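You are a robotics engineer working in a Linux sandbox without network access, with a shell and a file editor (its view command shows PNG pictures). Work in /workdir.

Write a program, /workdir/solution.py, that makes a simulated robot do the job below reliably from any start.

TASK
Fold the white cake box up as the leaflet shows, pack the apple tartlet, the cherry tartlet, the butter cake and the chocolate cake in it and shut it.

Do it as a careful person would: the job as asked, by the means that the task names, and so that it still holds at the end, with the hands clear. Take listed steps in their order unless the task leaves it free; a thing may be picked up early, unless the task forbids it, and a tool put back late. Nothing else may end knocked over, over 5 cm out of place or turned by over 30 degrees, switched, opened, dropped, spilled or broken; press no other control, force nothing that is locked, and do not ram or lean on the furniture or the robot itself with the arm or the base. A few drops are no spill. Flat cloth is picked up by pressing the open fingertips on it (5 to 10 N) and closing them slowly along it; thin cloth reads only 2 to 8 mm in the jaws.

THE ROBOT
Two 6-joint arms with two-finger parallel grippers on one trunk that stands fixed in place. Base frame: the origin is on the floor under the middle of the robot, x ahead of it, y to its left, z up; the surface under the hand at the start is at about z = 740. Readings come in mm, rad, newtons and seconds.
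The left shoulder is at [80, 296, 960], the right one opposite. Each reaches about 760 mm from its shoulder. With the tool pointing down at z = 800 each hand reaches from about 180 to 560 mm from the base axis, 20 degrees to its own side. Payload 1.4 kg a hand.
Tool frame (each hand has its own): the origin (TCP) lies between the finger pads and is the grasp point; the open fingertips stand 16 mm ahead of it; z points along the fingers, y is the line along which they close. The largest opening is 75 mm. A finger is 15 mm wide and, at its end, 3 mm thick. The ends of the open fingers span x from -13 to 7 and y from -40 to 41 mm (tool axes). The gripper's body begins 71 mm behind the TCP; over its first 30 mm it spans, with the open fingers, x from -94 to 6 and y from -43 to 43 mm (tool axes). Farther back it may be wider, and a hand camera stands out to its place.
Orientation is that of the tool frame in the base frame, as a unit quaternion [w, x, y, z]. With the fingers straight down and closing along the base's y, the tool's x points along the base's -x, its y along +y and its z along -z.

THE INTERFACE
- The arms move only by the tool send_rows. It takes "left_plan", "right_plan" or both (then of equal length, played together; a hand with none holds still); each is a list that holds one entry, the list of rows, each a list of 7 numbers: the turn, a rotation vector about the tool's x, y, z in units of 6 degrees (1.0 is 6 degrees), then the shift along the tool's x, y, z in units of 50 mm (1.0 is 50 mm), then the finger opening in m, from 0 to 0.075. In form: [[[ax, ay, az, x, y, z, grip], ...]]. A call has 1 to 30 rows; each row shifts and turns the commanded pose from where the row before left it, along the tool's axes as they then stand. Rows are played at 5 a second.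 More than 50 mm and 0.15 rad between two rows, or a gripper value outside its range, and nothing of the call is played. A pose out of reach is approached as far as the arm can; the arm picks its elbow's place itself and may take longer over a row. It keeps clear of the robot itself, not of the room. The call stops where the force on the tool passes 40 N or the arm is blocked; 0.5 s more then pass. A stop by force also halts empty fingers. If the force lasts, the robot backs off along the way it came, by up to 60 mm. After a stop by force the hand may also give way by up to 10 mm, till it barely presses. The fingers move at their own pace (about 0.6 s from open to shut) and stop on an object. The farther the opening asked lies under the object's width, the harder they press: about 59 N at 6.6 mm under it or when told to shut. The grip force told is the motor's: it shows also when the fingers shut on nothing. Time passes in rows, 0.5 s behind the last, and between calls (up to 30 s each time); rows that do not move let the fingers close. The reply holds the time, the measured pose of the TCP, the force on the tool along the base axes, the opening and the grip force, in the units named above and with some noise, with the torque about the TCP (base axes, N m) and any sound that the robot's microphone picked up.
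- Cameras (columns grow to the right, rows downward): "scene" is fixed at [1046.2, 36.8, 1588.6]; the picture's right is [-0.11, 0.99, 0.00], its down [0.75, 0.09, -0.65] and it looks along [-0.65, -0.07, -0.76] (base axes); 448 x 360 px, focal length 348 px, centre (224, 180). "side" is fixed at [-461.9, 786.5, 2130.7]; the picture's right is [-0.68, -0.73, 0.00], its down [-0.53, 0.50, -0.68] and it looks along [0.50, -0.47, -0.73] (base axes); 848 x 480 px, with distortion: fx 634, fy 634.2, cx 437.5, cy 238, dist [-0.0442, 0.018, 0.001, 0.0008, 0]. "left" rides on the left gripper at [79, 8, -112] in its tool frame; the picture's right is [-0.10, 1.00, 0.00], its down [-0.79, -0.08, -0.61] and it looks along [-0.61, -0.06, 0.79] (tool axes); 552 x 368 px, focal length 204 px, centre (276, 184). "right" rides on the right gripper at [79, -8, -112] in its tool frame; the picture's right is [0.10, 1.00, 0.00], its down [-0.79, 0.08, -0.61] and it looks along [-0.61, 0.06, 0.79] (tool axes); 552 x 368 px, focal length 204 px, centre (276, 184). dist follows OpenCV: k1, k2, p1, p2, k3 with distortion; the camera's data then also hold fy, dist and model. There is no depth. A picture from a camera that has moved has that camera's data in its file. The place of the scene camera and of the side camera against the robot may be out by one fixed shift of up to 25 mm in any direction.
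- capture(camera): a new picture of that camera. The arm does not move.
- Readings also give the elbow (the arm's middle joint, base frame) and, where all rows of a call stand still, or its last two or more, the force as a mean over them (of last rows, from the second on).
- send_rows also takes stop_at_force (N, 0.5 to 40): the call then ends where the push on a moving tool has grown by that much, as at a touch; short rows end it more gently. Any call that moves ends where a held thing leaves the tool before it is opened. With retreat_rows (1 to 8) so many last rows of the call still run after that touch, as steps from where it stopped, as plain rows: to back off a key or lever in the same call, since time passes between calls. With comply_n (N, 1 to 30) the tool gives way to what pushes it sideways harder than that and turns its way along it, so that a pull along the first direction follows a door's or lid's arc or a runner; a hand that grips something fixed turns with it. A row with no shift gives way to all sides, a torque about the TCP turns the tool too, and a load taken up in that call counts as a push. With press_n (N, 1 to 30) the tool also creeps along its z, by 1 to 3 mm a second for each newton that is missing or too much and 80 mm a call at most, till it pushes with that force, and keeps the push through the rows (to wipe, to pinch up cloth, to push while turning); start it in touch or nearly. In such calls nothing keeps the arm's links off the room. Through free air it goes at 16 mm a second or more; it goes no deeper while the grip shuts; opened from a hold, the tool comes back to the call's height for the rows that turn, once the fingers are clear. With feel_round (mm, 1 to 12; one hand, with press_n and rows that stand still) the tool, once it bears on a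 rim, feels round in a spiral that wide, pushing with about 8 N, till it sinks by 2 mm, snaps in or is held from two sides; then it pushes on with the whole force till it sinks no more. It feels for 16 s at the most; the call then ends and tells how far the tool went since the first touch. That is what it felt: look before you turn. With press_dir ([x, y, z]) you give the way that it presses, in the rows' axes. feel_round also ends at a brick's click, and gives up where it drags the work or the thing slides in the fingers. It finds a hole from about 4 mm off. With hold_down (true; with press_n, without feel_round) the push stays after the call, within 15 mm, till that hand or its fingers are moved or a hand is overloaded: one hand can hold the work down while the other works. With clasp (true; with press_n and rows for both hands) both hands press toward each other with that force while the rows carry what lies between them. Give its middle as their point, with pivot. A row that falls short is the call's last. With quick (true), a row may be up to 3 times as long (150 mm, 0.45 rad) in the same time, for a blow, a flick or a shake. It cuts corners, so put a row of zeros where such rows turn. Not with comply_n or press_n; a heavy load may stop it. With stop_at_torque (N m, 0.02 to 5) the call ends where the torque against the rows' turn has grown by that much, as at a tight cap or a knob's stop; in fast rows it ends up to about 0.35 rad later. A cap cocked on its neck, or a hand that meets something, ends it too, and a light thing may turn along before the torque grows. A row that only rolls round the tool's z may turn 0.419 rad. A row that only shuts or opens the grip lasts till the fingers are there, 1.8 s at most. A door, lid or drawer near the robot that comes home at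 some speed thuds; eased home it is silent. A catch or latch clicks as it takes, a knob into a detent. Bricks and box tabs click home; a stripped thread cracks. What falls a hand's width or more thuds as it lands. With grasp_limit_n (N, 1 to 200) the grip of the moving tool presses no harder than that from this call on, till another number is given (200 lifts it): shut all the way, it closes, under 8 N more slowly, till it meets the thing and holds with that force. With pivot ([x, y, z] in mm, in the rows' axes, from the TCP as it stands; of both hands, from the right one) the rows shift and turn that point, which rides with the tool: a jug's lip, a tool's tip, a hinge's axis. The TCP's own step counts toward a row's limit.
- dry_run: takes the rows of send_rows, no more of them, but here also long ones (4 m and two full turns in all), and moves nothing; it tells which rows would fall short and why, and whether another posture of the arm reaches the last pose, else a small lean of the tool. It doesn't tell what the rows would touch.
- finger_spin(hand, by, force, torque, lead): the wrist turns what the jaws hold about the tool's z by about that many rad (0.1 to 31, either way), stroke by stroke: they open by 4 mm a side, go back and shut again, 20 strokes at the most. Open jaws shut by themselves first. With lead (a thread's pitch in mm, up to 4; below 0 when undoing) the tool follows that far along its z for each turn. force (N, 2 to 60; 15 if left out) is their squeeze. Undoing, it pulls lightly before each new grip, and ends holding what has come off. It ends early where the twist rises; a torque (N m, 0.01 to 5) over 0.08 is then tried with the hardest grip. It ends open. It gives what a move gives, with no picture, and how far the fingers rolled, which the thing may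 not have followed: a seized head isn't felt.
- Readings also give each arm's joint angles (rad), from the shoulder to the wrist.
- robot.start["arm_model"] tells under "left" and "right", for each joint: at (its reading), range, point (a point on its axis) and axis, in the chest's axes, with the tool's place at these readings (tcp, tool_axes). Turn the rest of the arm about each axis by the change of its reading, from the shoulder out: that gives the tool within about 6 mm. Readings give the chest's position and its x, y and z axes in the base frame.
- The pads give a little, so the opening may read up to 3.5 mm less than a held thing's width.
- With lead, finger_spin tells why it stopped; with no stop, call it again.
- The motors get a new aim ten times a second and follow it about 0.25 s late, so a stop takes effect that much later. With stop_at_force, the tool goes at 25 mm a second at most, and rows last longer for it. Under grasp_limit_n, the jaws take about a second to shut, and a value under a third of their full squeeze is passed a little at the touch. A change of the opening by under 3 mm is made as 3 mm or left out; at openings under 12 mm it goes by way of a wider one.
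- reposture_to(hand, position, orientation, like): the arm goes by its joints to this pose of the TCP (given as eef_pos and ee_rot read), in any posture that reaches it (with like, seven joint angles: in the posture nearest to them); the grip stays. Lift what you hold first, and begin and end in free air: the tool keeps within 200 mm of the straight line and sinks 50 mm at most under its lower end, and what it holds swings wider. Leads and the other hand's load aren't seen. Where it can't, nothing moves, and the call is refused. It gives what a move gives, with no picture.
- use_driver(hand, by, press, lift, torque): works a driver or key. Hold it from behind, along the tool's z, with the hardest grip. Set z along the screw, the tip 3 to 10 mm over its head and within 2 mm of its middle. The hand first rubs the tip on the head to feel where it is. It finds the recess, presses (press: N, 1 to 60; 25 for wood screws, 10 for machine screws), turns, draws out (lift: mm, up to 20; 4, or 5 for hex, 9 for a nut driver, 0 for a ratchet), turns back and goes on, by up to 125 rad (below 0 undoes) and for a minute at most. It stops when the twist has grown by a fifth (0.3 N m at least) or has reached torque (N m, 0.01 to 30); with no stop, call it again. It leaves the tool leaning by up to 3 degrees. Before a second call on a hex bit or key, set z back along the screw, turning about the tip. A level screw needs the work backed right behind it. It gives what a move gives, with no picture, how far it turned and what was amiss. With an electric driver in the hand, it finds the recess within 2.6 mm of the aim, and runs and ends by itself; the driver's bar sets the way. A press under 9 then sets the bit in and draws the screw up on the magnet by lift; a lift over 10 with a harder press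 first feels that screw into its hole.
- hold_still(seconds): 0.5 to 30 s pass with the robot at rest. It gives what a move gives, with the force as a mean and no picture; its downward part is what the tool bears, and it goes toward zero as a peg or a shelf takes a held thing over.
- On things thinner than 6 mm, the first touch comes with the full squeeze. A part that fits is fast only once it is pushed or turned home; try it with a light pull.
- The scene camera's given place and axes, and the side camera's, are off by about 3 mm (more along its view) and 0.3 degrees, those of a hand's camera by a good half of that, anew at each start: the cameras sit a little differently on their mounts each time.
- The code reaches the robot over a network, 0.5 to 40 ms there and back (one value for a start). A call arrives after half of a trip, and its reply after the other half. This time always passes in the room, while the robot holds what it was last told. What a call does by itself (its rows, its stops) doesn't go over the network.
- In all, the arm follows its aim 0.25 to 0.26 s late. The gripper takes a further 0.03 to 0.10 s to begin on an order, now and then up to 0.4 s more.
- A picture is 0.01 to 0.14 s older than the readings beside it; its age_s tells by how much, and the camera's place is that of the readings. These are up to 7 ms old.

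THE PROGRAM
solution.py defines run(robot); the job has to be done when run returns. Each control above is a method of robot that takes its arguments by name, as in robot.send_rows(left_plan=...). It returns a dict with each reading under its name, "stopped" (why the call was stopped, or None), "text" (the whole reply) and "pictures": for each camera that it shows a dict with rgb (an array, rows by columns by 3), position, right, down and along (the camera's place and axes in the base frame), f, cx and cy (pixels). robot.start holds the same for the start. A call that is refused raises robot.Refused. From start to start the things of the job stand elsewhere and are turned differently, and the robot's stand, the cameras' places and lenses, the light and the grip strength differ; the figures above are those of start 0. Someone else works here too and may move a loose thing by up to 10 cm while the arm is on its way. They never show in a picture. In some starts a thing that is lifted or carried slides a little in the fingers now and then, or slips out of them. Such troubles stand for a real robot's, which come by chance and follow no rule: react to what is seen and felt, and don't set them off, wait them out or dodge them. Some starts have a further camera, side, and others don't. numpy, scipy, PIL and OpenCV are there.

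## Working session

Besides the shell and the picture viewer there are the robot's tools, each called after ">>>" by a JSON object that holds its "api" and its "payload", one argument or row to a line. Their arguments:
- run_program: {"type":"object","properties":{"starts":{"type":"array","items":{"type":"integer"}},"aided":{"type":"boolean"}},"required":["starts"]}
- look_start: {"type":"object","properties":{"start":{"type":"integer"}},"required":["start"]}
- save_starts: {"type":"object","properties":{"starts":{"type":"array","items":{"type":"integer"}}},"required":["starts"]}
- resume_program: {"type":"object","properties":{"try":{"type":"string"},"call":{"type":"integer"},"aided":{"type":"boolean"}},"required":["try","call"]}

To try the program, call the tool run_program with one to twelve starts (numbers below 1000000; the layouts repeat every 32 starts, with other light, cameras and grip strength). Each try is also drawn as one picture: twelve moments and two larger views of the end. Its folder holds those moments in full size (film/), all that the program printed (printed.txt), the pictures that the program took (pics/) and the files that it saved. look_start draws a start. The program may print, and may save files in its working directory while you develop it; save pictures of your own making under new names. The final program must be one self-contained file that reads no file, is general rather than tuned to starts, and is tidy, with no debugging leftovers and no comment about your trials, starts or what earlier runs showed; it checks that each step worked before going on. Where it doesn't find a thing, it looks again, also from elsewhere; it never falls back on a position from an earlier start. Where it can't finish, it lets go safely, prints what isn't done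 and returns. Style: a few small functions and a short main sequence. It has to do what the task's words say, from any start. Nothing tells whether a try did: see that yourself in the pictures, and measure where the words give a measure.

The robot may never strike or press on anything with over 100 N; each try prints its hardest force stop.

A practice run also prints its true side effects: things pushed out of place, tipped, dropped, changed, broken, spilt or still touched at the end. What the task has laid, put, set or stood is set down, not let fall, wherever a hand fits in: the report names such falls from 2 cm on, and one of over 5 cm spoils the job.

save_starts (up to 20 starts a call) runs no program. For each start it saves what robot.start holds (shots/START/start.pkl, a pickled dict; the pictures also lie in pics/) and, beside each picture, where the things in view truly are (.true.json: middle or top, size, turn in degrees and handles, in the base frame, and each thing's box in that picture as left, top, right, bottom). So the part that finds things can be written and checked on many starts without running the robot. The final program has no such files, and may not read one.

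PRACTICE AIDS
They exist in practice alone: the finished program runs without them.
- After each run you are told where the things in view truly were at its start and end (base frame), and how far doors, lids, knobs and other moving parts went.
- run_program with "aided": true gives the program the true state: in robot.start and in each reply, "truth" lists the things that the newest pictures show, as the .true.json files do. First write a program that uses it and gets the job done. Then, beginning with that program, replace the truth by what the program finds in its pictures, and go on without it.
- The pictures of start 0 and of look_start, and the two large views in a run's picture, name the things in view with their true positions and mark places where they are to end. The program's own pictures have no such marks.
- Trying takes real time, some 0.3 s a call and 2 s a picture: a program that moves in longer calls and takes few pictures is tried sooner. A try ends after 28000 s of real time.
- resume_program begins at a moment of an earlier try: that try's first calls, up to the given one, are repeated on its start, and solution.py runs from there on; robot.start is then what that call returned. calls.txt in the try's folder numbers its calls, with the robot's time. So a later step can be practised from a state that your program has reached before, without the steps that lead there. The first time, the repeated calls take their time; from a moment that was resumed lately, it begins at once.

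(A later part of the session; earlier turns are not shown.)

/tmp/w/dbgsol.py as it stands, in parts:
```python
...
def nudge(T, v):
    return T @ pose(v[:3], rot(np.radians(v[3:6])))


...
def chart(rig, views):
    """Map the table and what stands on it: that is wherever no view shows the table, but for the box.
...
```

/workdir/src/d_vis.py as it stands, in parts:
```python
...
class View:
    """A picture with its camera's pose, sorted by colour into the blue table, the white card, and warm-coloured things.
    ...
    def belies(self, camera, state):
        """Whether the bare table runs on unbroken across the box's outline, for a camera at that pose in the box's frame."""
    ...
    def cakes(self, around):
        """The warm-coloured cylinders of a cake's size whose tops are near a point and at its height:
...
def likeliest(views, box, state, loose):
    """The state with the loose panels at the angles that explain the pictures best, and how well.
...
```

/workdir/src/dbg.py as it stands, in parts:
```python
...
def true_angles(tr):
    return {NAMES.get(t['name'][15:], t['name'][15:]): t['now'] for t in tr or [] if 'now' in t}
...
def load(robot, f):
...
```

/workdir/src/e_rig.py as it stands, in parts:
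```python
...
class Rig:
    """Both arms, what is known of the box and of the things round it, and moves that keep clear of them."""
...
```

```bash
cd /workdir && cat > tools/regr.py <<'E'
"""old vs new View on recorded looks, cake views and charts: regr.py run-numbers"""
import os; os.environ['OMP_NUM_THREADS'] = os.environ['OPENBLAS_NUM_THREADS'] = '1'
import sys, pickle, glob, json, re; sys.path.insert(0,'/tmp/w')
import numpy as np, cv2, dbgsol as N, oldsol as O
cv2.setNumThreads(0)
from multiprocessing import Pool
def one(dirn):
    cams={tuple(json.load(open(j))['position']):j.split('_')[-1][:-5] for j in glob.glob(dirn+'/pics/*t.json')}
    white={}; rows=[]
    def views(pic):
        cam=cams.get(tuple(np.round(pic['position'],1)))
        n=N.View(pic,white.get(cam,np.zeros(3))); white[cam]=n.white
        return O.View(pic),n
    for f in sorted(glob.glob(dirn+'/look*.pkl')+glob.glob(dirn+'/cake*.pkl')+glob.glob(dirn+'/views*.pkl'),key=lambda f:int(re.findall(r'(\d+).pkl',f)[0])):
        d=pickle.load(open(f,'rb')); kind=os.path.basename(f)[:4]; res=[]
        if kind=='look':
            ta=N.true_angles(d['truth']); loose=[k for k,v in d['free'].items() if v==8 and k in ta]
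            for M,v in zip((O,N),views(d['pic'])):
                v.stats=0,0,0
                fit=v.fit(d['C'],d['S'],d['angles'],d['free'],N.FAR if loose or np.sqrt(d['S'][0,0])>6 else N.NEAR)
                C,ang=(N.nudge(d['C'],fit[0]),fit[2]) if fit else (d['C'],d['angles'])
                err=-1
                if loose:
                    v.pose=d['C']; a,_=M.likeliest([v],np.eye(4),{**d['angles'],**ta},loose); err=max(abs(a[k]-ta[k]) for k in loose)
                res.append((bool(fit),v.stats[0],v.belies(C,ang),err))
        elif kind=='cake':
            tr=[t for t in d['truth'] or [] if t['name'].endswith(('tartlet','cake')) and np.linalg.norm((np.array(t['centre'])-d['top'])[:2])<110]
            for v in views(d['pic']):
                v.pose=d['pose']; found=v.cakes(d['top'])
                sc=[max([s for s,_,p in found if np.linalg.norm((p-t['centre'])[:2])<20],default=0) for t in tr]
                allc=[t for t in d['truth'] or [] if t['name'].endswith(('tartlet','cake'))]
                res.append((sc,[s for s,_,p in found if all(np.linalg.norm((p-t['centre'])[:2])>28 for t in allc)]))
        else:
            vs=[views(p) for p,_ in d['views']]
            for k,M in enumerate((O,N)):
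                rig=M.Rig.__new__(M.Rig); rig.place,rig.angles,rig.table,rig.tall,rig.low=d['place'],d['angles'],None,[],[]
                for v,(_,T) in zip(vs,d['views']): v[k].pose=T
                M.chart(rig,[v[k] for v in vs])
                res.append((round(cv2.contourArea(rig.table)/1e3),len(rig.tall),[(*(-b[:,3]@b[:,:2]).round(),*(2*b[:2,4]).round()) for b in rig.low]))
        rows.append((kind,f,res))
    return rows
if __name__=='__main__':
    ds=[f for r in sys.argv[1:] for f in sorted(glob.glob(f'/workdir/runs/{r}_start*'))]
    with Pool(2) as p: rows=[r for rs in p.map(one,ds,1) for r in rs]
    pickle.dump(rows,open('/tmp/w/regr.pkl','wb'))
E
cat > tools/regr2.py <<'E'
import pickle,numpy as np
rows=pickle.load(open('/tmp/w/regr.pkl','rb'))
L=[r for r in rows if r[0]=='look']; a=np.array([r[2] for r in L],float)
print('looks',len(a),'fits',a[:,:,0].sum(0),'good',a[:,:,1].mean(0).round(1),'belied',a[:,:,2].sum(0),'lik>15',(a[:,:,3]>15).sum(0),'>30',(a[:,:,3]>30).sum(0),'of',(a[:,0,3]>=0).sum())
for r,x in zip(L,a):
    if x[0,2]!=x[1,2] or abs(x[0,3]-x[1,3])>20: print('  ',r[1][14:],x.round().tolist())
C=[r for r in rows if r[0]=='cake']
for k in(0,1):
    s=np.array([x for r in C for x in r[2][k][0]]); f=sorted(round(float(x),2) for r in C for x in r[2][k][1])
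    print('cakes',len(s),'missed',(s==0).sum(),'weak',(s<.43).sum(),'false',len(f),f[-6:])
V=[r for r in rows if r[0]=='view']; print('charts',len(V))
for r in V:
    o,n=r[2]
    if len(o[2])!=len(n[2]) or abs(o[0]-n[0])>.06*o[0] or abs(o[1]-n[1])>2: print('  ',r[1][14:],o[:2],np.int32(o[2]).tolist(),'->',n[:2],np.int32(n[2]).tolist())
E
time timeout 570 python3 tools/regr.py 083; python3 tools/regr2.py
```

```text
looks 1173 fits [1144. 1147.] good [152.1 154.7] belied [1. 0.] lik>15 [16 16] >30 [9 7] of 243
   083_start2583/look466.pkl [[0.0, 65.0, 1.0, -1.0], [0.0, 72.0, 0.0, -1.0]]
cakes 178 missed 13 weak 14 false 7 [0.37, 0.37, 0.38, 0.39, 0.41, 0.42]
cakes 178 missed 13 weak 14 false 7 [0.37, 0.37, 0.38, 0.39, 0.41, 0.42]
charts 48
   083_start2116/views511.pkl (1131, 3) [[983, 599, 167, 184], [744, 506, 141, 114], [319, 338, 188, 109], [757, -208, 56, 72], [335, -300, 180, 101]] -> (1140, 3) [[983, 601, 167, 180], [744, 504, 141, 109], [319, 336, 188, 108], [336, -299, 178, 99]]
   083_start2511/views023.pkl (942, 4) [[412, 428, 180, 91], [358, -136, 94, 178]] -> (944, 5) [[412, 428, 180, 91], [828, 66, 130, 134], [358, -136, 94, 178]]
   083_start2511/views550.pkl (917, 3) [[413, 423, 186, 104], [360, -128, 110, 182]] -> (919, 3) [[724, 491, 96, 81], [413, 423, 186, 104], [360, -130, 106, 182]]
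   083_start2583/views468.pkl (1055, 17) [[934, 636, 186, 226], [450, 454, 191, 108], [478, -267, 180, 101]] -> (1055, 17) [[936, 635, 186, 227], [450, 454, 192, 108], [969, 23, 218, 157], [478, -267, 180, 102]]
   083_start2619/views480.pkl (958, 7) [[767, 503, 152, 99], [646, 187, 41, 50], [336, 185, 190, 114], [305, 80, 80, 50], [335, -316, 100, 182]] -> (957, 7) [[765, 503, 155, 99], [643, 188, 41, 55], [337, 182, 190, 119], [335, -315, 101, 182]]
   083_start2654/views024.pkl (998, 4) [[406, 410, 170, 97], [445, -142, 169, 99]] -> (1052, 6) [[406, 410, 170, 97], [445, -142, 169, 99], [524, -629, 105, 311]]
real	2m36.740s
user	4m54.230s
sys	0m1.095s
```

```bash
cd /workdir && time timeout 570 python3 tools/regr.py 079 073; python3 tools/regr2.py | cut -c1-330; python3 tools/refit.py | grep likel | cut -c1-40
```

```text
looks 2242 fits [2154. 2167.] good [143.8 148.1] belied [41. 41.] lik>15 [42 33] >30 [16  9] of 510
   079_start2183/look648.pkl [[0.0, 10.0, 1.0, 38.0], [0.0, 9.0, 1.0, 4.0]]
   079_start2183/look651.pkl [[1.0, 57.0, 1.0, 42.0], [1.0, 50.0, 1.0, 21.0]]
   079_start2183/look664.pkl [[1.0, 236.0, 0.0, 34.0], [1.0, 287.0, 0.0, 0.0]]
   073_start1648/look090.pkl [[1.0, 113.0, 0.0, 16.0], [1.0, 117.0, 1.0, 10.0]]
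   073_start1648/look115.pkl [[1.0, 144.0, 0.0, 37.0], [1.0, 162.0, 0.0, 10.0]]
   073_start1648/look491.pkl [[1.0, 69.0, 1.0, -1.0], [1.0, 159.0, 0.0, -1.0]]
   073_start1648/look659.pkl [[1.0, 257.0, 0.0, 41.0], [1.0, 209.0, 0.0, 0.0]]
   073_start1648/look686.pkl [[1.0, 102.0, 0.0, 40.0], [1.0, 118.0, 0.0, 0.0]]
   073_start1648/look713.pkl [[1.0, 213.0, 0.0, 85.0], [1.0, 192.0, 0.0, 0.0]]
cakes 328 missed 20 weak 26 false 26 [0.43, 0.43, 0.45, 0.59, 0.66, 0.71]
cakes 328 missed 20 weak 26 false 23 [0.42, 0.43, 0.45, 0.59, 0.66, 0.71]
charts 92
   079_start2116/views024.pkl (1245, 6) [[984, 670, 145, 165], [315, 338, 191, 101], [324, -303, 151, 94], [985, -576, 48, 85]] -> (1251, 6) [[984, 670, 145, 165], [317, 337, 188, 100], [324, -303, 147, 92]]
   079_start2116/views287.pkl (1184, 4) [[932, 530, 38, 58], [316, 336, 189, 111], [329, -302, 182, 102]] -> (1185, 3) [[316, 335, 189, 110], [329, -302, 182, 102]]
   079_start2116/views346.pkl (1188, 3) [[318, 334, 193, 107], [932, 112, 36, 39], [329, -300, 185, 100]] -> (1189, 3) [[318, 334, 193, 106], [329, -300, 184, 100]]
   079_start2116/views374.pkl (1157, 4) [[937, 530, 99, 64], [319, 335, 186, 109], [328, -300, 184, 102]] -> (1158, 4) [[319, 333, 185, 107], [329, -300, 183, 100]]
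   079_start2183/views024.pkl (1154, 3) [[1018, 544, 88, 48], [367, 216, 185, 86], [386, -311, 196, 107]] -> (1164, 3) [[370, 218, 178, 86], [404, -302, 164, 94]]
   079_start2183/views486.pkl (933, 2) [[736, 490, 154, 124], [339, 174, 305, 127], [415, -299, 184, 103]] -> (1052, 2) [[999, 531, 122, 106], [736, 490, 154, 124], [339, 174, 305, 127], [415, -298, 183, 100]]
   079_start2183/views676.pkl (904, 29) [[378, 214, 183, 108]] -> (1056, 2) [[1004, 550, 115, 102], [377, 216, 182, 105], [416, -297, 186, 102]]
   079_start2397/views683.pkl (1009, 3) [[368, 180, 106, 187], [388, -455, 167, 225]] -> (1089, 3) [[368, 181, 104, 186], [902, -314, 50, 82], [363, -402, 181, 101]]
   073_start1602/views026.pkl (974, 1) [[467, 484, 91, 168], [567, -205, 65, 171], [863, -508, 68, 110]] -> (975, 1) [[467, 484, 91, 168], [567, -205, 65, 171]]
   073_start1648/views024.pkl (1114, 7) [[908, 592, 110, 80], [334, 294, 84, 178], [360, -386, 161, 102]] -> (1115, 10) [[908, 592, 110, 80], [334, 293, 84, 178], [365, -387, 152, 99]]
   073_start1648/views549.pkl (1109, 5) [[708, 489, 111, 89], [964, 551, 196, 201], [357, 267, 118, 247], [352, -386, 182, 102]] -> (1117, 5) [[358, 269, 106, 243], [352, -386, 182, 102]]
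   073_start1648/views717.pkl (1073, 5) [[970, 516, 198, 146], [341, 292, 105, 187], [352, -388, 102, 182]] -> (1079, 5) [[342, 292, 104, 186], [352, -388, 102, 182]]
   073_start1681/views024.pkl (952, 4) [[287, 315, 104, 187], [401, -304, 84, 182]] -> (951, 8) [[287, 315, 104, 187], [401, -304, 84, 182]]
   073_start1715/views447.pkl (961, 3) [[735, 479, 162, 125], [431, 317, 103, 188], [296, 60, 49, 41], [360, -320, 101, 179]] -> (957, 3) [[431, 317, 103, 188], [296, 62, 50, 45], [360, -320, 103, 179]]
   likeliest 54 57 21291.0 [(50, 21286),
   likeliest 54 57 21301.0 [(50, 21294),
   likeliest 78 105 41236.0 [(50, 40228)
   likeliest 81 105 35422.0 [(50, 34226)
   likeliest 80 90 15935.0 [(50, 15863),
   likeliest 80 105 41741.0 [(50, 40745)
   likeliest 84 104 36485.0 [(50, 35417)
real	5m3.264s
user	9m47.958s
sys	0m2.409s
```

```bash
cd /workdir && md5sum solution.py dev/final_v1.py && diff -r dev/src_ctx22a src; cat src/h_fold.py
```

```text
52379262c9ed54796a192a8e2a0caadc  solution.py
52379262c9ed54796a192a8e2a0caadc  dev/final_v1.py
diff -r dev/src_ctx22a/c_arm.py src/c_arm.py
45c45
<         self.errors = self.TYPICAL.copy()
---
>         self.errors, self.white = self.TYPICAL.copy(), np.zeros(3)
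diff -r dev/src_ctx22a/d_vis.py src/d_vis.py
11a12
> MIDDLE = GRID[None, np.linalg.norm(GRID[..., :2] - (430, 0), axis=-1) < 220]
48c49,50
<     """A picture with its camera's pose, sorted by colour into the blue table, the white card, and warm-coloured things."""
---
>     """A picture with its camera's pose, sorted by colour into the blue table, the white card, and warm-coloured things.
>     The brightest colour that this camera has seen in the middle of the table is taken for white."""
50c52
<     def __init__(self, pic):
---
>     def __init__(self, pic, white=np.zeros(3)):
53c55,58
<         self.rgb = cv2.GaussianBlur(pic['rgb'].astype(np.float32), (0, 0), 0.7)
---
>         rgb = cv2.GaussianBlur(pic['rgb'].astype(np.float32), (0, 0), 0.7)
>         middle = self.at(rgb, MIDDLE)[0]
>         self.white = max(white, np.median(middle[np.argsort(middle.min(1))[-400:]], 0), key=min)
>         self.rgb = rgb * np.float32((self.white.mean() + 1) / (self.white + 1))
57,60c62,64
<         white = np.median(np.r_[0, blue[(np.abs(blue) < 0.22) & (self.rgb.min(2) > 120)]])
<         self.table = (blue > 0.55 * table + 0.45 * white) & (self.rgb[..., 2] > max(60, 0.37 * light))
<         self.warm = (blue < table - 0.66) & (self.rgb[..., 0] > 70)
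<         card = (blue < 0.37 * table + 0.63 * white) & (blue > table - 0.75) & (self.rgb.min(2) > 75)
---
>         self.table = (blue > 0.55 * table) & (self.rgb[..., 2] > max(60, 0.37 * light))
>         self.warm = (blue < -0.2) & (self.rgb[..., 0] > 70)
>         card = (blue < 0.35 * table) & (blue > -0.3) & (self.rgb.min(2) > 75)
diff -r dev/src_ctx22a/dbg.py src/dbg.py
50c50
<         arm = Arm.__new__(Arm); arm.load = NO_LOAD; arm.__dict__.update(a); rig.arms.append(arm)
---
>         arm = Arm.__new__(Arm); arm.load = NO_LOAD; arm.white = np.zeros(3); arm.__dict__.update(a); rig.arms.append(arm)
diff -r dev/src_ctx22a/e_rig.py src/e_rig.py
194,195c194,195
<         view = View(reply['pictures'][arm.name]); self.last = view
<         view.arm, view.mount = arm, inv(arm.read) @ view.pose
---
>         view = View(reply['pictures'][arm.name], arm.white); self.last = view
>         view.arm, view.mount, arm.white = arm, inv(arm.read) @ view.pose, view.white


# For sides and wings: the points of the edge to take, where to hold for prying and for bending, and places that suit.
FLAPS = {'side': ([(134, y) for y in (0, 30, -30, 55, -55)], [(103, y) for y in (0, -35, 35)],
                  list(itertools.product((-15, -40), (0, -45, 45))), [(400, 0, -90)]),
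         'wing': ([(121.5, y) for y in (190, 176, 210)], [(99, 190), (99, 165)],
                  list(itertools.product((-15, -45), (135, 170, 205))), [(345, 0, -90)])}


CHILDREN = {side: [name for name in PANELS if PANELS[name][0] == side] for side in SIDES}


def rubbing(rig, panel, states, roll):
    """Ways for the inner face of one finger to take a point of a panel's edge along through the states."""
    hand, kind = panel.split()
    width, out = 45, np.cross(Z, PANELS[panel][2])
    frames = [panel_poses(np.eye(4), {**rig.angles, **angles})[panel] for angles in states]
    picks = np.unique(np.linspace(0, len(states) - 1, 2 + len(states) // 15).astype(int))
    scenes = {k: rig.scene([panel] if roll > 10 else PANELS, **states[k]) for k in picks}
    finger = unit(Z + np.tan(np.radians(roll)) * out)
    along = np.array([F[:3, :3] @ out for F in frames])
    past = np.cross(finger, along) @ PANELS[panel][2]
    inward, pushes = -np.where(past[:, None] > 0, along, finger), 5 * np.cross(PANELS[panel][2], along) if roll > 10 else -7 * along
    for (cost, (x, y)), lean, flip in itertools.product(enumerate(FLAPS[kind][0]), (0, -15, 15, -30, 30, -42, 42), (1, -1)):
        R = facing(np.tan(np.radians(roll)) * Z - out, -Z, lean, flip)
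        arc = np.array([apply(F, [SIGN[hand] * x, y, -SKIN]) for F in frames])
        first = min((arc[0, 2] - 5 * abs(R[2, 0])) / finger[2], 12)
        overlap = np.interp(np.maximum.accumulate(past), (0, 0.4), (first, 12 - 5 * abs(R[2, 0])))
        tips = arc + overlap[:, None] * inward
        foot, *path = (tool_at(tip, R, TIP - flip * width / 2 * Y) for tip in [[*(tips[0] + 13 * out)[:2], 5 * abs(R[2, 0])], *tips])
        stations = [(pose(14 * out + 30 * Z) @ path[0], 0, NO_PUSH), (foot, 0, -5 * Z)] + [(path[k], k, pushes[k]) for k in scenes]
        for arm in rig.arms * (rig.inland(apply(rig.box, tips[0] + 13 * out)) > 0):
            placed = [(rig.box @ T, width, scenes[k], rig.box[:3, :3] @ push) for T, k, push in stations]
            yield arm, abs(lean) / 4 + cost, placed, foot, path, out, along


def engage(rig, option, force, down):
    """Feel for the table beside the panel's edge, and bring the fingertip against the edge.
    Returns its path, set to the table's height as felt."""
    arm, _, stations, foot, path, out, _ = option
    rig.travel(arm, *stations[0][:2])
    rig.look(arm)
    steer(rig, arm, [(pose(up * Z) @ foot, -press * Z) for up, press in ((18, 0), (9, 0), (4, 0), (1, 1), (0, 3), (0, 5), (0, 5))])
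    felt = apply(arm.true(), TIP)[2] - apply(arm.true(arm.aim), TIP)[2]; log('   felt', felt)
    path = [pose(felt * Z) @ T for T in path]
    steer(rig, arm, [(pose(off * out) @ path[0], -inward * out - down * Z) for off, inward in (
        (12, 0), (11, 0), (7, 1), (3, 1.5), *((0, inward) for inward in np.linspace(1.5, force, 4)))]); peek(rig, 'edge', arm)
    return path


def pry(rig, panel):
    """Hold a panel down and tip the rest of the blank up by the opposite edge, so that the panel stays a little raised."""
    hand, kind = panel.split()
    s, other, (edge, spots, _, wishes) = SIGN[hand], f'{OPPOSITE[hand]} {kind}', FLAPS[kind]
    spots, raised, force = [(s * x, y) for x, y in spots], rig.angles.get(other, 0), 7 + 2 * (rig.tries % 2)
    if raised > 60:
        return tip_up(rig, panel, 'roll', -s, [other], [(x - 16, y) for x, y in edge], spots, wishes)
    states = [{'roll': -s * by, panel: by} for by in np.r_[0:6:0.75, 6:43:2]]
    option = held_down(rig, 'pry up the ' + panel, lambda: rubbing(rig, other, states, 8), spots, 26, wishes, states, Y)
    arm, *_, out, along = option
    path = engage(rig, option, force, 3)
    steer(rig, arm, list(zip(path, 1.2 * np.cross(PANELS[panel][2], -along) - force * along))); peek(rig, 'top', arm)
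    down = path[:12:-1]
    steer(rig, arm, [(T, -press * out) for T, press in zip(down, np.linspace(force - 1, 2, len(down)))]
          + [(pose(off * out + up * Z) @ path[12], NO_PUSH) for off, up in ((0, -2), (4, -2), (10, -2), (20, -2), (20, 10))])
    let_go(rig); peek(rig, 'pried', arm)
    rig.expect({panel: 5, other: raised} if raised else {panel: 5}, 5)
    inspect(rig, panel)


def bend(rig, panel):
    """Push a raised panel over with a fingertip, well past upright, and let its crease set there."""
    hand, kind = panel.split()
    (_, _, spots, wishes), now, top, force = FLAPS[kind], rig.angles[panel], 156, 4.3
    bends = np.r_[np.arange(now, 40, 2.5), np.arange(top, max(40, now), -4)[::-1]]
    ways = lambda: rubbing(rig, panel, [{panel: a} for a in bends], 25)
    option = held_down(rig, 'bend the ' + panel, ways, [(SIGN[hand] * x, y) for x, y in spots], 26, wishes, crease=Y)
    arm, *_, out, along = option
    normal = np.cross(PANELS[panel][2], along)
    pushes = normal * np.interp(bends, (65, 90), (1, 1.33))[:, None] - along * np.interp(bends, (9, 65), (1.5, 0))[:, None]
    taut = np.interp(bends, (now, 1 + abs(now) / KEEPS), (np.interp(now, (15, 40), (1, 0.2)), 1))
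    path = engage(rig, option, np.interp(now, (10, 30, 50), (5.5, 2.5, 1)), np.interp(now, (8, 14), (2, 0)))
    cuts = np.unique(np.r_[0, np.searchsorted(bends, (60, 90, 115, 133)), len(bends)])
    pull = 0
    for start, end in zip(cuts, cuts[1:]):
        # At the end a side's ears come up against the flat walls. That takes more force, but too much would bend them outward.
        jammed = kind == 'side' and end == len(bends)
        force = 6.4 if jammed else force
        for k in (start, end - 1, end - 1):
            steer(rig, arm, list(zip(path[k:end], (force * taut[:, None] * pushes + pull * along)[k:end])))
            lag, deep = (arm.lag(rig.box[:3, :3] @ way[end - 1]) for way in (normal, along)); log('   at', bends[end - 1], 'force', force, 'deep', deep, 'lag', lag)
            # A fingertip that has slid toward the crease has too little leverage, and is drawn back out.
            pull = np.clip(deep - 1.5, 0, 2.5) * (bends[end - 1] < 100)
            force = max(force + 0.6 * lag, 4.3 if bends[end - 1] < 110 else 3.8)
            if lag < 1.5 or jammed:
                break
    peek(rig, f'bent {force:.1f}', arm)
    rig.wait(6)
    rest = KEEPS * top
    back = np.flatnonzero(bends > rest - 8)[::-2]
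    steer(rig, arm, [(path[k], force * pushes[k] * max(0, bends[k] - rest) / (top - rest)) for k in back]
          + [(pose(off * out + up * Z) @ path[back[-1]], NO_PUSH) for off, up in ((6, 4), (12, 15), (15, 30), (15, 45))])
    let_go(rig); peek(rig, 'set', arm)
    rig.expect({panel: 85 if kind == 'side' else rest, **dict.fromkeys(CHILDREN.get(panel, ()), -6)}, 8)
    inspect(rig, panel, *CHILDREN.get(panel, ()))


def tuck(rig, ear):
    """Pinch an ear and twist it in, well past square, and let its crease set there."""
    side, s = PANELS[ear][0], SIGN[ear.split()[0]]
    upright = min(rig.angles[side], 90)
    spots = list(itertools.product((0, -60 * s), (-150, -100, -45, 0, 45, 100, 150, 200)))
    now, leans = {**rig.angles, side: min(rig.angles[side], 86)}, [a + b for a in (-90, 90) for b in (0, -10, 10, -20, 20, -30, 30)]

    def ways():
        for top, ahead in itertools.product((156, 151, 105)[:2 + (now[ear] < -5)], (10, 30, 50)):
            states = sweep({**now, ear: now[ear] + ahead}, {ear: top})
            for arm, cost, *rest in pinching(rig, ear, [(112, 102), (109, 115)], leans, states):
                yield arm, cost + (156 - top) / 2, *rest

    grasp = held_down(rig, 'fold the ' + ear, ways, spots, 14, [(390, 0, -105), (340, 0, -10)])
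    arm, first, top = grasp[0], grasp[5][0][ear], grasp[5][-1][ear]
    pinch(rig, grasp)
    follow(rig, grasp, {ear: top}); peek(rig, 'bent', arm)
    rig.wait(6)
    follow(rig, grasp, {ear: max(KEEPS * top, first)})
    release(rig, arm, STRADDLE + max(0, first - KEEPS * top))
    let_go(rig); peek(rig, 'folded', arm)
    rig.expect({ear: KEEPS * top, side: upright}, 2)
    rig.look(arm, (2, 1))


def tip_up(rig, panel, tilt, sense, handles, grips, spots, wishes):
    """Hold a panel down at one of the spots and tip the box up by one of the upright handles, so that the panel stays raised."""
    tipped = lambda by: {tilt: sense * by, panel: by}
    states = sweep({**rig.angles, panel: 0}, tipped(46))
    ways = lambda: (way for handle in handles for way in pinching(rig, handle, grips, range(-50, 51, 10), states, states[0]))
    grasp = held_down(rig, 'tip the box onto the ' + panel, ways, spots, 20, wishes, states)
    arm = grasp[0]
    rig.expect({panel: 0}, 2)
    pinch(rig, grasp)
    follow(rig, grasp, tipped(46), push=3 * Z); peek(rig, 'tipped', arm)
    rig.wait(4)
    follow(rig, grasp, tipped(27), push=Z)
    let_go(rig)
    follow(rig, grasp, {tilt: 0})
    release(rig, arm); peek(rig, 'down', arm)
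    rig.expect({panel: 18}, 8)
    inspect(rig, panel)


def tip_forward(rig, front):
    grips, spots = [(110, y) for y in (20, 45, 58)], [(x, -108) for x in (0, -35, 35, -68, 68)]
    tip_up(rig, front, 'pitch', 1, SIDES, grips, spots, [(480, 0, -70), (420, 0, -50), (400, 0, -25)])


CHAIN = 'front', 'top', 'inner'


def rolling(state, x, R, flip):
    """The back of one finger behind the inner wall's edge, while the other opens to come down outside: pose, push, opening."""
    F, total = panel_poses(np.eye(4), state)['inner'], sum(state.values())
    roll, width = turn(X, np.interp(state['front'], (45, 90), (6, 0))), np.interp(total, (110, 145), (12, 48))
    finger = roll @ unit([0, 0.21, 1])
    inward = F[:3, 1] if np.cross(finger, F[:3, 1])[0] > 0 else -finger
    tip = apply(F, [x, -174.5 if x else -171.5, -SKIN]) + ((17 if x else 14) - 5 * abs(R[2, 0])) * inward
    force = np.interp(total, (45, 103, 115, 190, 195), (2.6, 2.2, 4.6, 5.4, 7))
    push = force * (F[:3, 2] + np.interp(total, (55, 85), (1, 0)) * F[:3, 1])
    return tool_at(tip, roll @ R, TIP + flip * (width / 2 + 2) * Y), push, width


def straddling(state, x, R, flip):
    """For a wall that has been rolled over before, one finger behind it and the other tilted up
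    to come down on the inner wall: pose, push, opening."""
    tip, width, tilt = apply(panel_poses(np.eye(4), state)['front'], [x, -113, -SKIN]), state['width'], state['tilt']
    return tool_at(tip, turn(X, tilt) @ R, TIP - flip * width / 2 * Y), 4 * Y - np.interp(tilt, (0, 25), (8, 0)) * Z, width


def closing(rig):
    """Ways to take the front wall over the ears, and then to stand astride it on the floor."""
    now = {name: rig.angles.get(name, 0) for name in CHAIN}
    bent = lambda *least: {name: max(now[name], a) for name, a in zip(CHAIN, least)}
    if now['top'] + now['inner'] < 68:
        hand, stops = rolling, (now, bent(min(now['front'] + 18, 90), 7, 6), bent(90, 7, 6), bent(90, 90, 10), bent(90, 90, 25))
    else:
        hand, stops = straddling, ({**now, 'tilt': 40, 'width': 75}, bent(90), {'width': 52}, {**bent(90, 90, 25), 'tilt': 0, 'width': 40})
    states = sweep(*stops, step=3.5)
    scenes = {k: rig.scene(('floor', *CHAIN), **states[k]) for k in np.linspace(0, len(states) - 1, 7).astype(int)}
    for x, lean, flip in itertools.product((0, 45, -45), (0, -15, 15, -30, 30), (1, -1)):
        R = facing(Y, -Z, lean, flip)
        rows = [(T, min(1, k / 5) * push, width) for k, state in enumerate(states) for T, push, width in [hand(state, x, R, flip)]]
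        home = tool_at([x, -70.5, 3.5 + 5 * abs(R[2, 0])], R)
        stations = [(pose([0, -14, up]) @ rows[0][0], 0) for up in (42, 0)] + [(rows[k][0], k) for k in scenes] + [(home, len(rows) - 1)]
        for arm in rig.arms:
            yield arm, abs(lean) / 4, [(rig.box @ T, rows[k][2], scenes[k], rig.box[:3, :3] @ rows[k][1]) for T, k in stations], rows, home


def roll_over(rig):
    """Push the front wall up and the inner wall over the ears. Returns the arm, and its pose for standing astride them."""
    spots, wishes = list(itertools.product((-40, -20, 0, 20, 40), (20, 42))), [(400, -30, -35), (400, 0, -25)]
    arm, _, stations, rows, home = held_down(rig, 'roll the front wall over', lambda: closing(rig), spots, 17, wishes, crease=X)
    rig.travel(arm, *stations[0][:2])
    rig.look(arm); peek(rig, 'behind', arm)
    steer(rig, arm, [(pose([0, y, z]) @ rows[0][0], *rows[0][1:]) for y, z in ((-14, 27), (-14, 12), (-14, 0), (-10, 0), (-5, 0))] + rows); peek(rig, 'rolled', arm)
    rig.expect(dict(zip(CHAIN, (55, 50, 30))), 8)
    return arm, home


def squeeze(rig, arm, home):
    """Slide one finger down the inner wall to the floor, and shut both fingers on the double wall.
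    A wall that sticks on the ears would give way to a hard push with a snap, so then the fingers draw it on by shutting halfway."""
    height, force = lambda q: (inv(rig.box) @ arm.true(q) - home)[2, 3], 9
    astride = lambda up, push, width: (pose([0, max(width - 10, 0) / 2, up]) @ home, [0, 2, -push], width)
    while force < 16:
        top, low = height(arm.aim), max(min(height(arm.aim), height(arm.q)) - 12, 0)
        steer(rig, arm, [astride(up, force, 36) for up in (top, *np.linspace(top, low, 5))]); peek(rig, f'down {height(arm.q):.1f}', arm)
        if height(arm.q) < 8:
            steer(rig, arm, [astride(0, 3, 36)] + [astride(0, 1, width) for width in (32, 28, 24, 20, 16, 12, 8, 4, 0, 0, 0)]); peek(rig, 'squeezed', arm)
            if 5 < arm.width < 11:
                return rig.expect(dict.fromkeys(CHAIN, 90), 1)
            force += 3
        elif height(arm.q) > low + 6:
            steer(rig, arm, [astride(low, force, width) for width in (32, 30, 28, 26, 24, 22, 20, 18, 16)]); peek(rig, f'drawn {height(arm.q):.1f}', arm)
            steer(rig, arm, [astride(height(arm.q) + 3, push, width)
                             for push, width in ((6, 16), (3, 16), (2, 22), (2, 29), (2, 36), (4, 36), (6, 36))])
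            force += 1.5
    raise Trouble('the inner wall does not go down')


def seat(rig, arm, home):
    """Grip the double wall lightly and push down, so that one finger drags the inner wall along, till both tabs have clicked."""
    pushes = min(24, arm.strength(arm.aim, -Z)) * np.outer(np.r_[np.zeros(6), 0.2, 0.4, 0.6, 0.8, 0.9, 1, 1, 1, 0.7, 0.4, 0.2, 0, 0], -Z)
    for up in (8, 8, 12, 8, 12, 8):
        T = pose(up * Z) @ home
        if rig.clicks < 2:
            steer(rig, arm, [(T, NO_PUSH, 13)] * 3, grasp_limit_n=FULL)
            steer(rig, arm, [(T, push, 0) for push in pushes], grasp_limit_n=12); peek(rig, 'seated', arm)
    off = (8, 13), (8, 18), (10, 24), (25, 24), (40, 24), (55, 24), (68, 24)
    steer(rig, arm, [(pose(up * Z) @ home, NO_PUSH, width) for up, width in off], grasp_limit_n=FULL); peek(rig, f'standing {rig.clicks}', arm)


def topping(rig, y, force, parts):
    """Ways to set the shut fingertips crosswise on top of the box, at y in its frame."""
    scene = rig.scene(parts)
    for arm, x, lean, flip in itertools.product(rig.arms, (0, 35, -35), range(-30, 31, 10), (1, -1)):
        T = tool_at([x, y, 50], turn(Y, lean) @ facing(X, -Z, 0, flip))
        able = min(force, arm.strength(arm.joints(rig.box @ T), -Z))
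        yield arm, abs(lean) / 3 + abs(x) / 10 + force - able, [(rig.box @ pose(up * Z) @ T, 0, scene) for up in (55, 0)], T, able


def press_home(rig, what, y, force, parts):
    plan = lambda least: first(rig.ranked(topping(rig, y, force, parts), least=least))
    arm, _, stations, T, able = arrange(rig, f'press the {what} home', plan, [(400, -30, -45)])
    rig.make_room(rig.other(arm))
    rig.travel(arm, *stations[0][:2])
    rig.look(arm)
    steer(rig, arm, [(pose(up * Z) @ T, NO_PUSH) for up in (43, 31, 20, 12, 6, 2)]
          + [(T, -part * able * Z) for part in (0.1, 0.25, 0.45, 0.65, 0.85, 1)]); peek(rig, 'pressed', arm)
    rig.wait(6)
    steer(rig, arm, [(pose(up * Z) @ T, -part * able * Z) for up, part in ((0, 0.6), (0, 0.3), (0, 0), (15, 0), (35, 0), (55, 0))]); peek(rig, f'locked {rig.clicks}', arm)
    return arm


def close_front(rig, tabs):
    """Make the front wall double, with both its tabs clicked into their slots."""
    if rig.clicks < 2:
        arm, home = roll_over(rig)
        squeeze(rig, arm, home)
        let_go(rig)
        with contextlib.suppress(Trouble):
            rig.park(rig.other(arm))
        seat(rig, arm, home)
        if rig.clicks < 2:
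            survey(rig, CHAIN)
            if sum(rig.angles[name] for name in CHAIN) < 245:
                raise Trouble('the front wall has sprung open')
        else:
            rig.look(arm, (4, 2))
    rig.expect(dict.fromkeys(CHAIN, 90), 1)
    rig.look(press_home(rig, tabs, -68, 30, DOUBLE), (2, 1))
    rig.angles[tabs] = rig.clicks
    if rig.clicks >= 2:
        for name in (*DOUBLE, *SIDES):
            rig.angles[name] = 90
            rig.doubt.pop(name, None)


def tipping(rig, tipped):
    """Ways to tip the box by its front wall that leave room for the lid to be stood up."""
    holds = pinching(rig, 'front', [(x, 95, 3.5) for x in (0, 55, -55)], range(-45, 46, 15), sweep(rig.angles, tipped))
    scene = rig.scene(DOUBLE, back=90, lid=10)
    return [(arm, cost, stations + [(*stations[2][:2], scene)], *rest) for arm, cost, stations, *rest in holds]


def fold_flap(rig, flap):
    """One hand tips the box by its front wall so that the other can take the flap by one end, stand the lid up with it, and fold it.
    The wings give way to the fingers then."""
    tipped = {**rig.angles, 'pitch': 26}
    states = sweep(tipped, {'pitch': 0, 'back': 50}, {'back': 90}, {'back': 55}, {flap: 114, **dict.fromkeys(WINGS, 125)})
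    ways = lambda: (way for s in (1, -1) for way in pinching(rig, flap, [(-s * 56, 285)], s * np.arange(40, 111, 10), states, tipped, 60))
    plan = lambda least: best_pair(rig, ways(), lambda _: tipping(rig, tipped), least)
    grasp, hold = arrange(rig, 'fold the flap', plan, [(390, 0, -75), (400, 0, -45), (400, 0, -15)], states)
    arm = grasp[0]
    rig.make_room(arm)
    pinch(rig, hold)
    follow(rig, hold, {'pitch': 28}, push=-1.5 * Z); peek(rig, 'tipped', hold[0])
    carried(rig, hold); log('   carried', rig.place, rig.angles['pitch'])
    pinch(rig, grasp, look=False)
    follow(rig, grasp, {'pitch': 0, 'back': 50}, {'back': 92}, push=2, helper=hold); peek(rig, 'upright', arm)
    rig.wait(6)
    follow(rig, grasp, {'back': 55}, helper=hold)
    follow(rig, grasp, {flap: 114}, push=-1.2); peek(rig, 'bent', arm)
    rig.wait(4)
    follow(rig, grasp, {flap: 65})
    release(rig, arm); peek(rig, 'free', arm)
    carried(rig, hold)
    release(rig, hold[0])
    rig.expect({'back': 40}, 8)
    survey(rig, ['back', flap])
```

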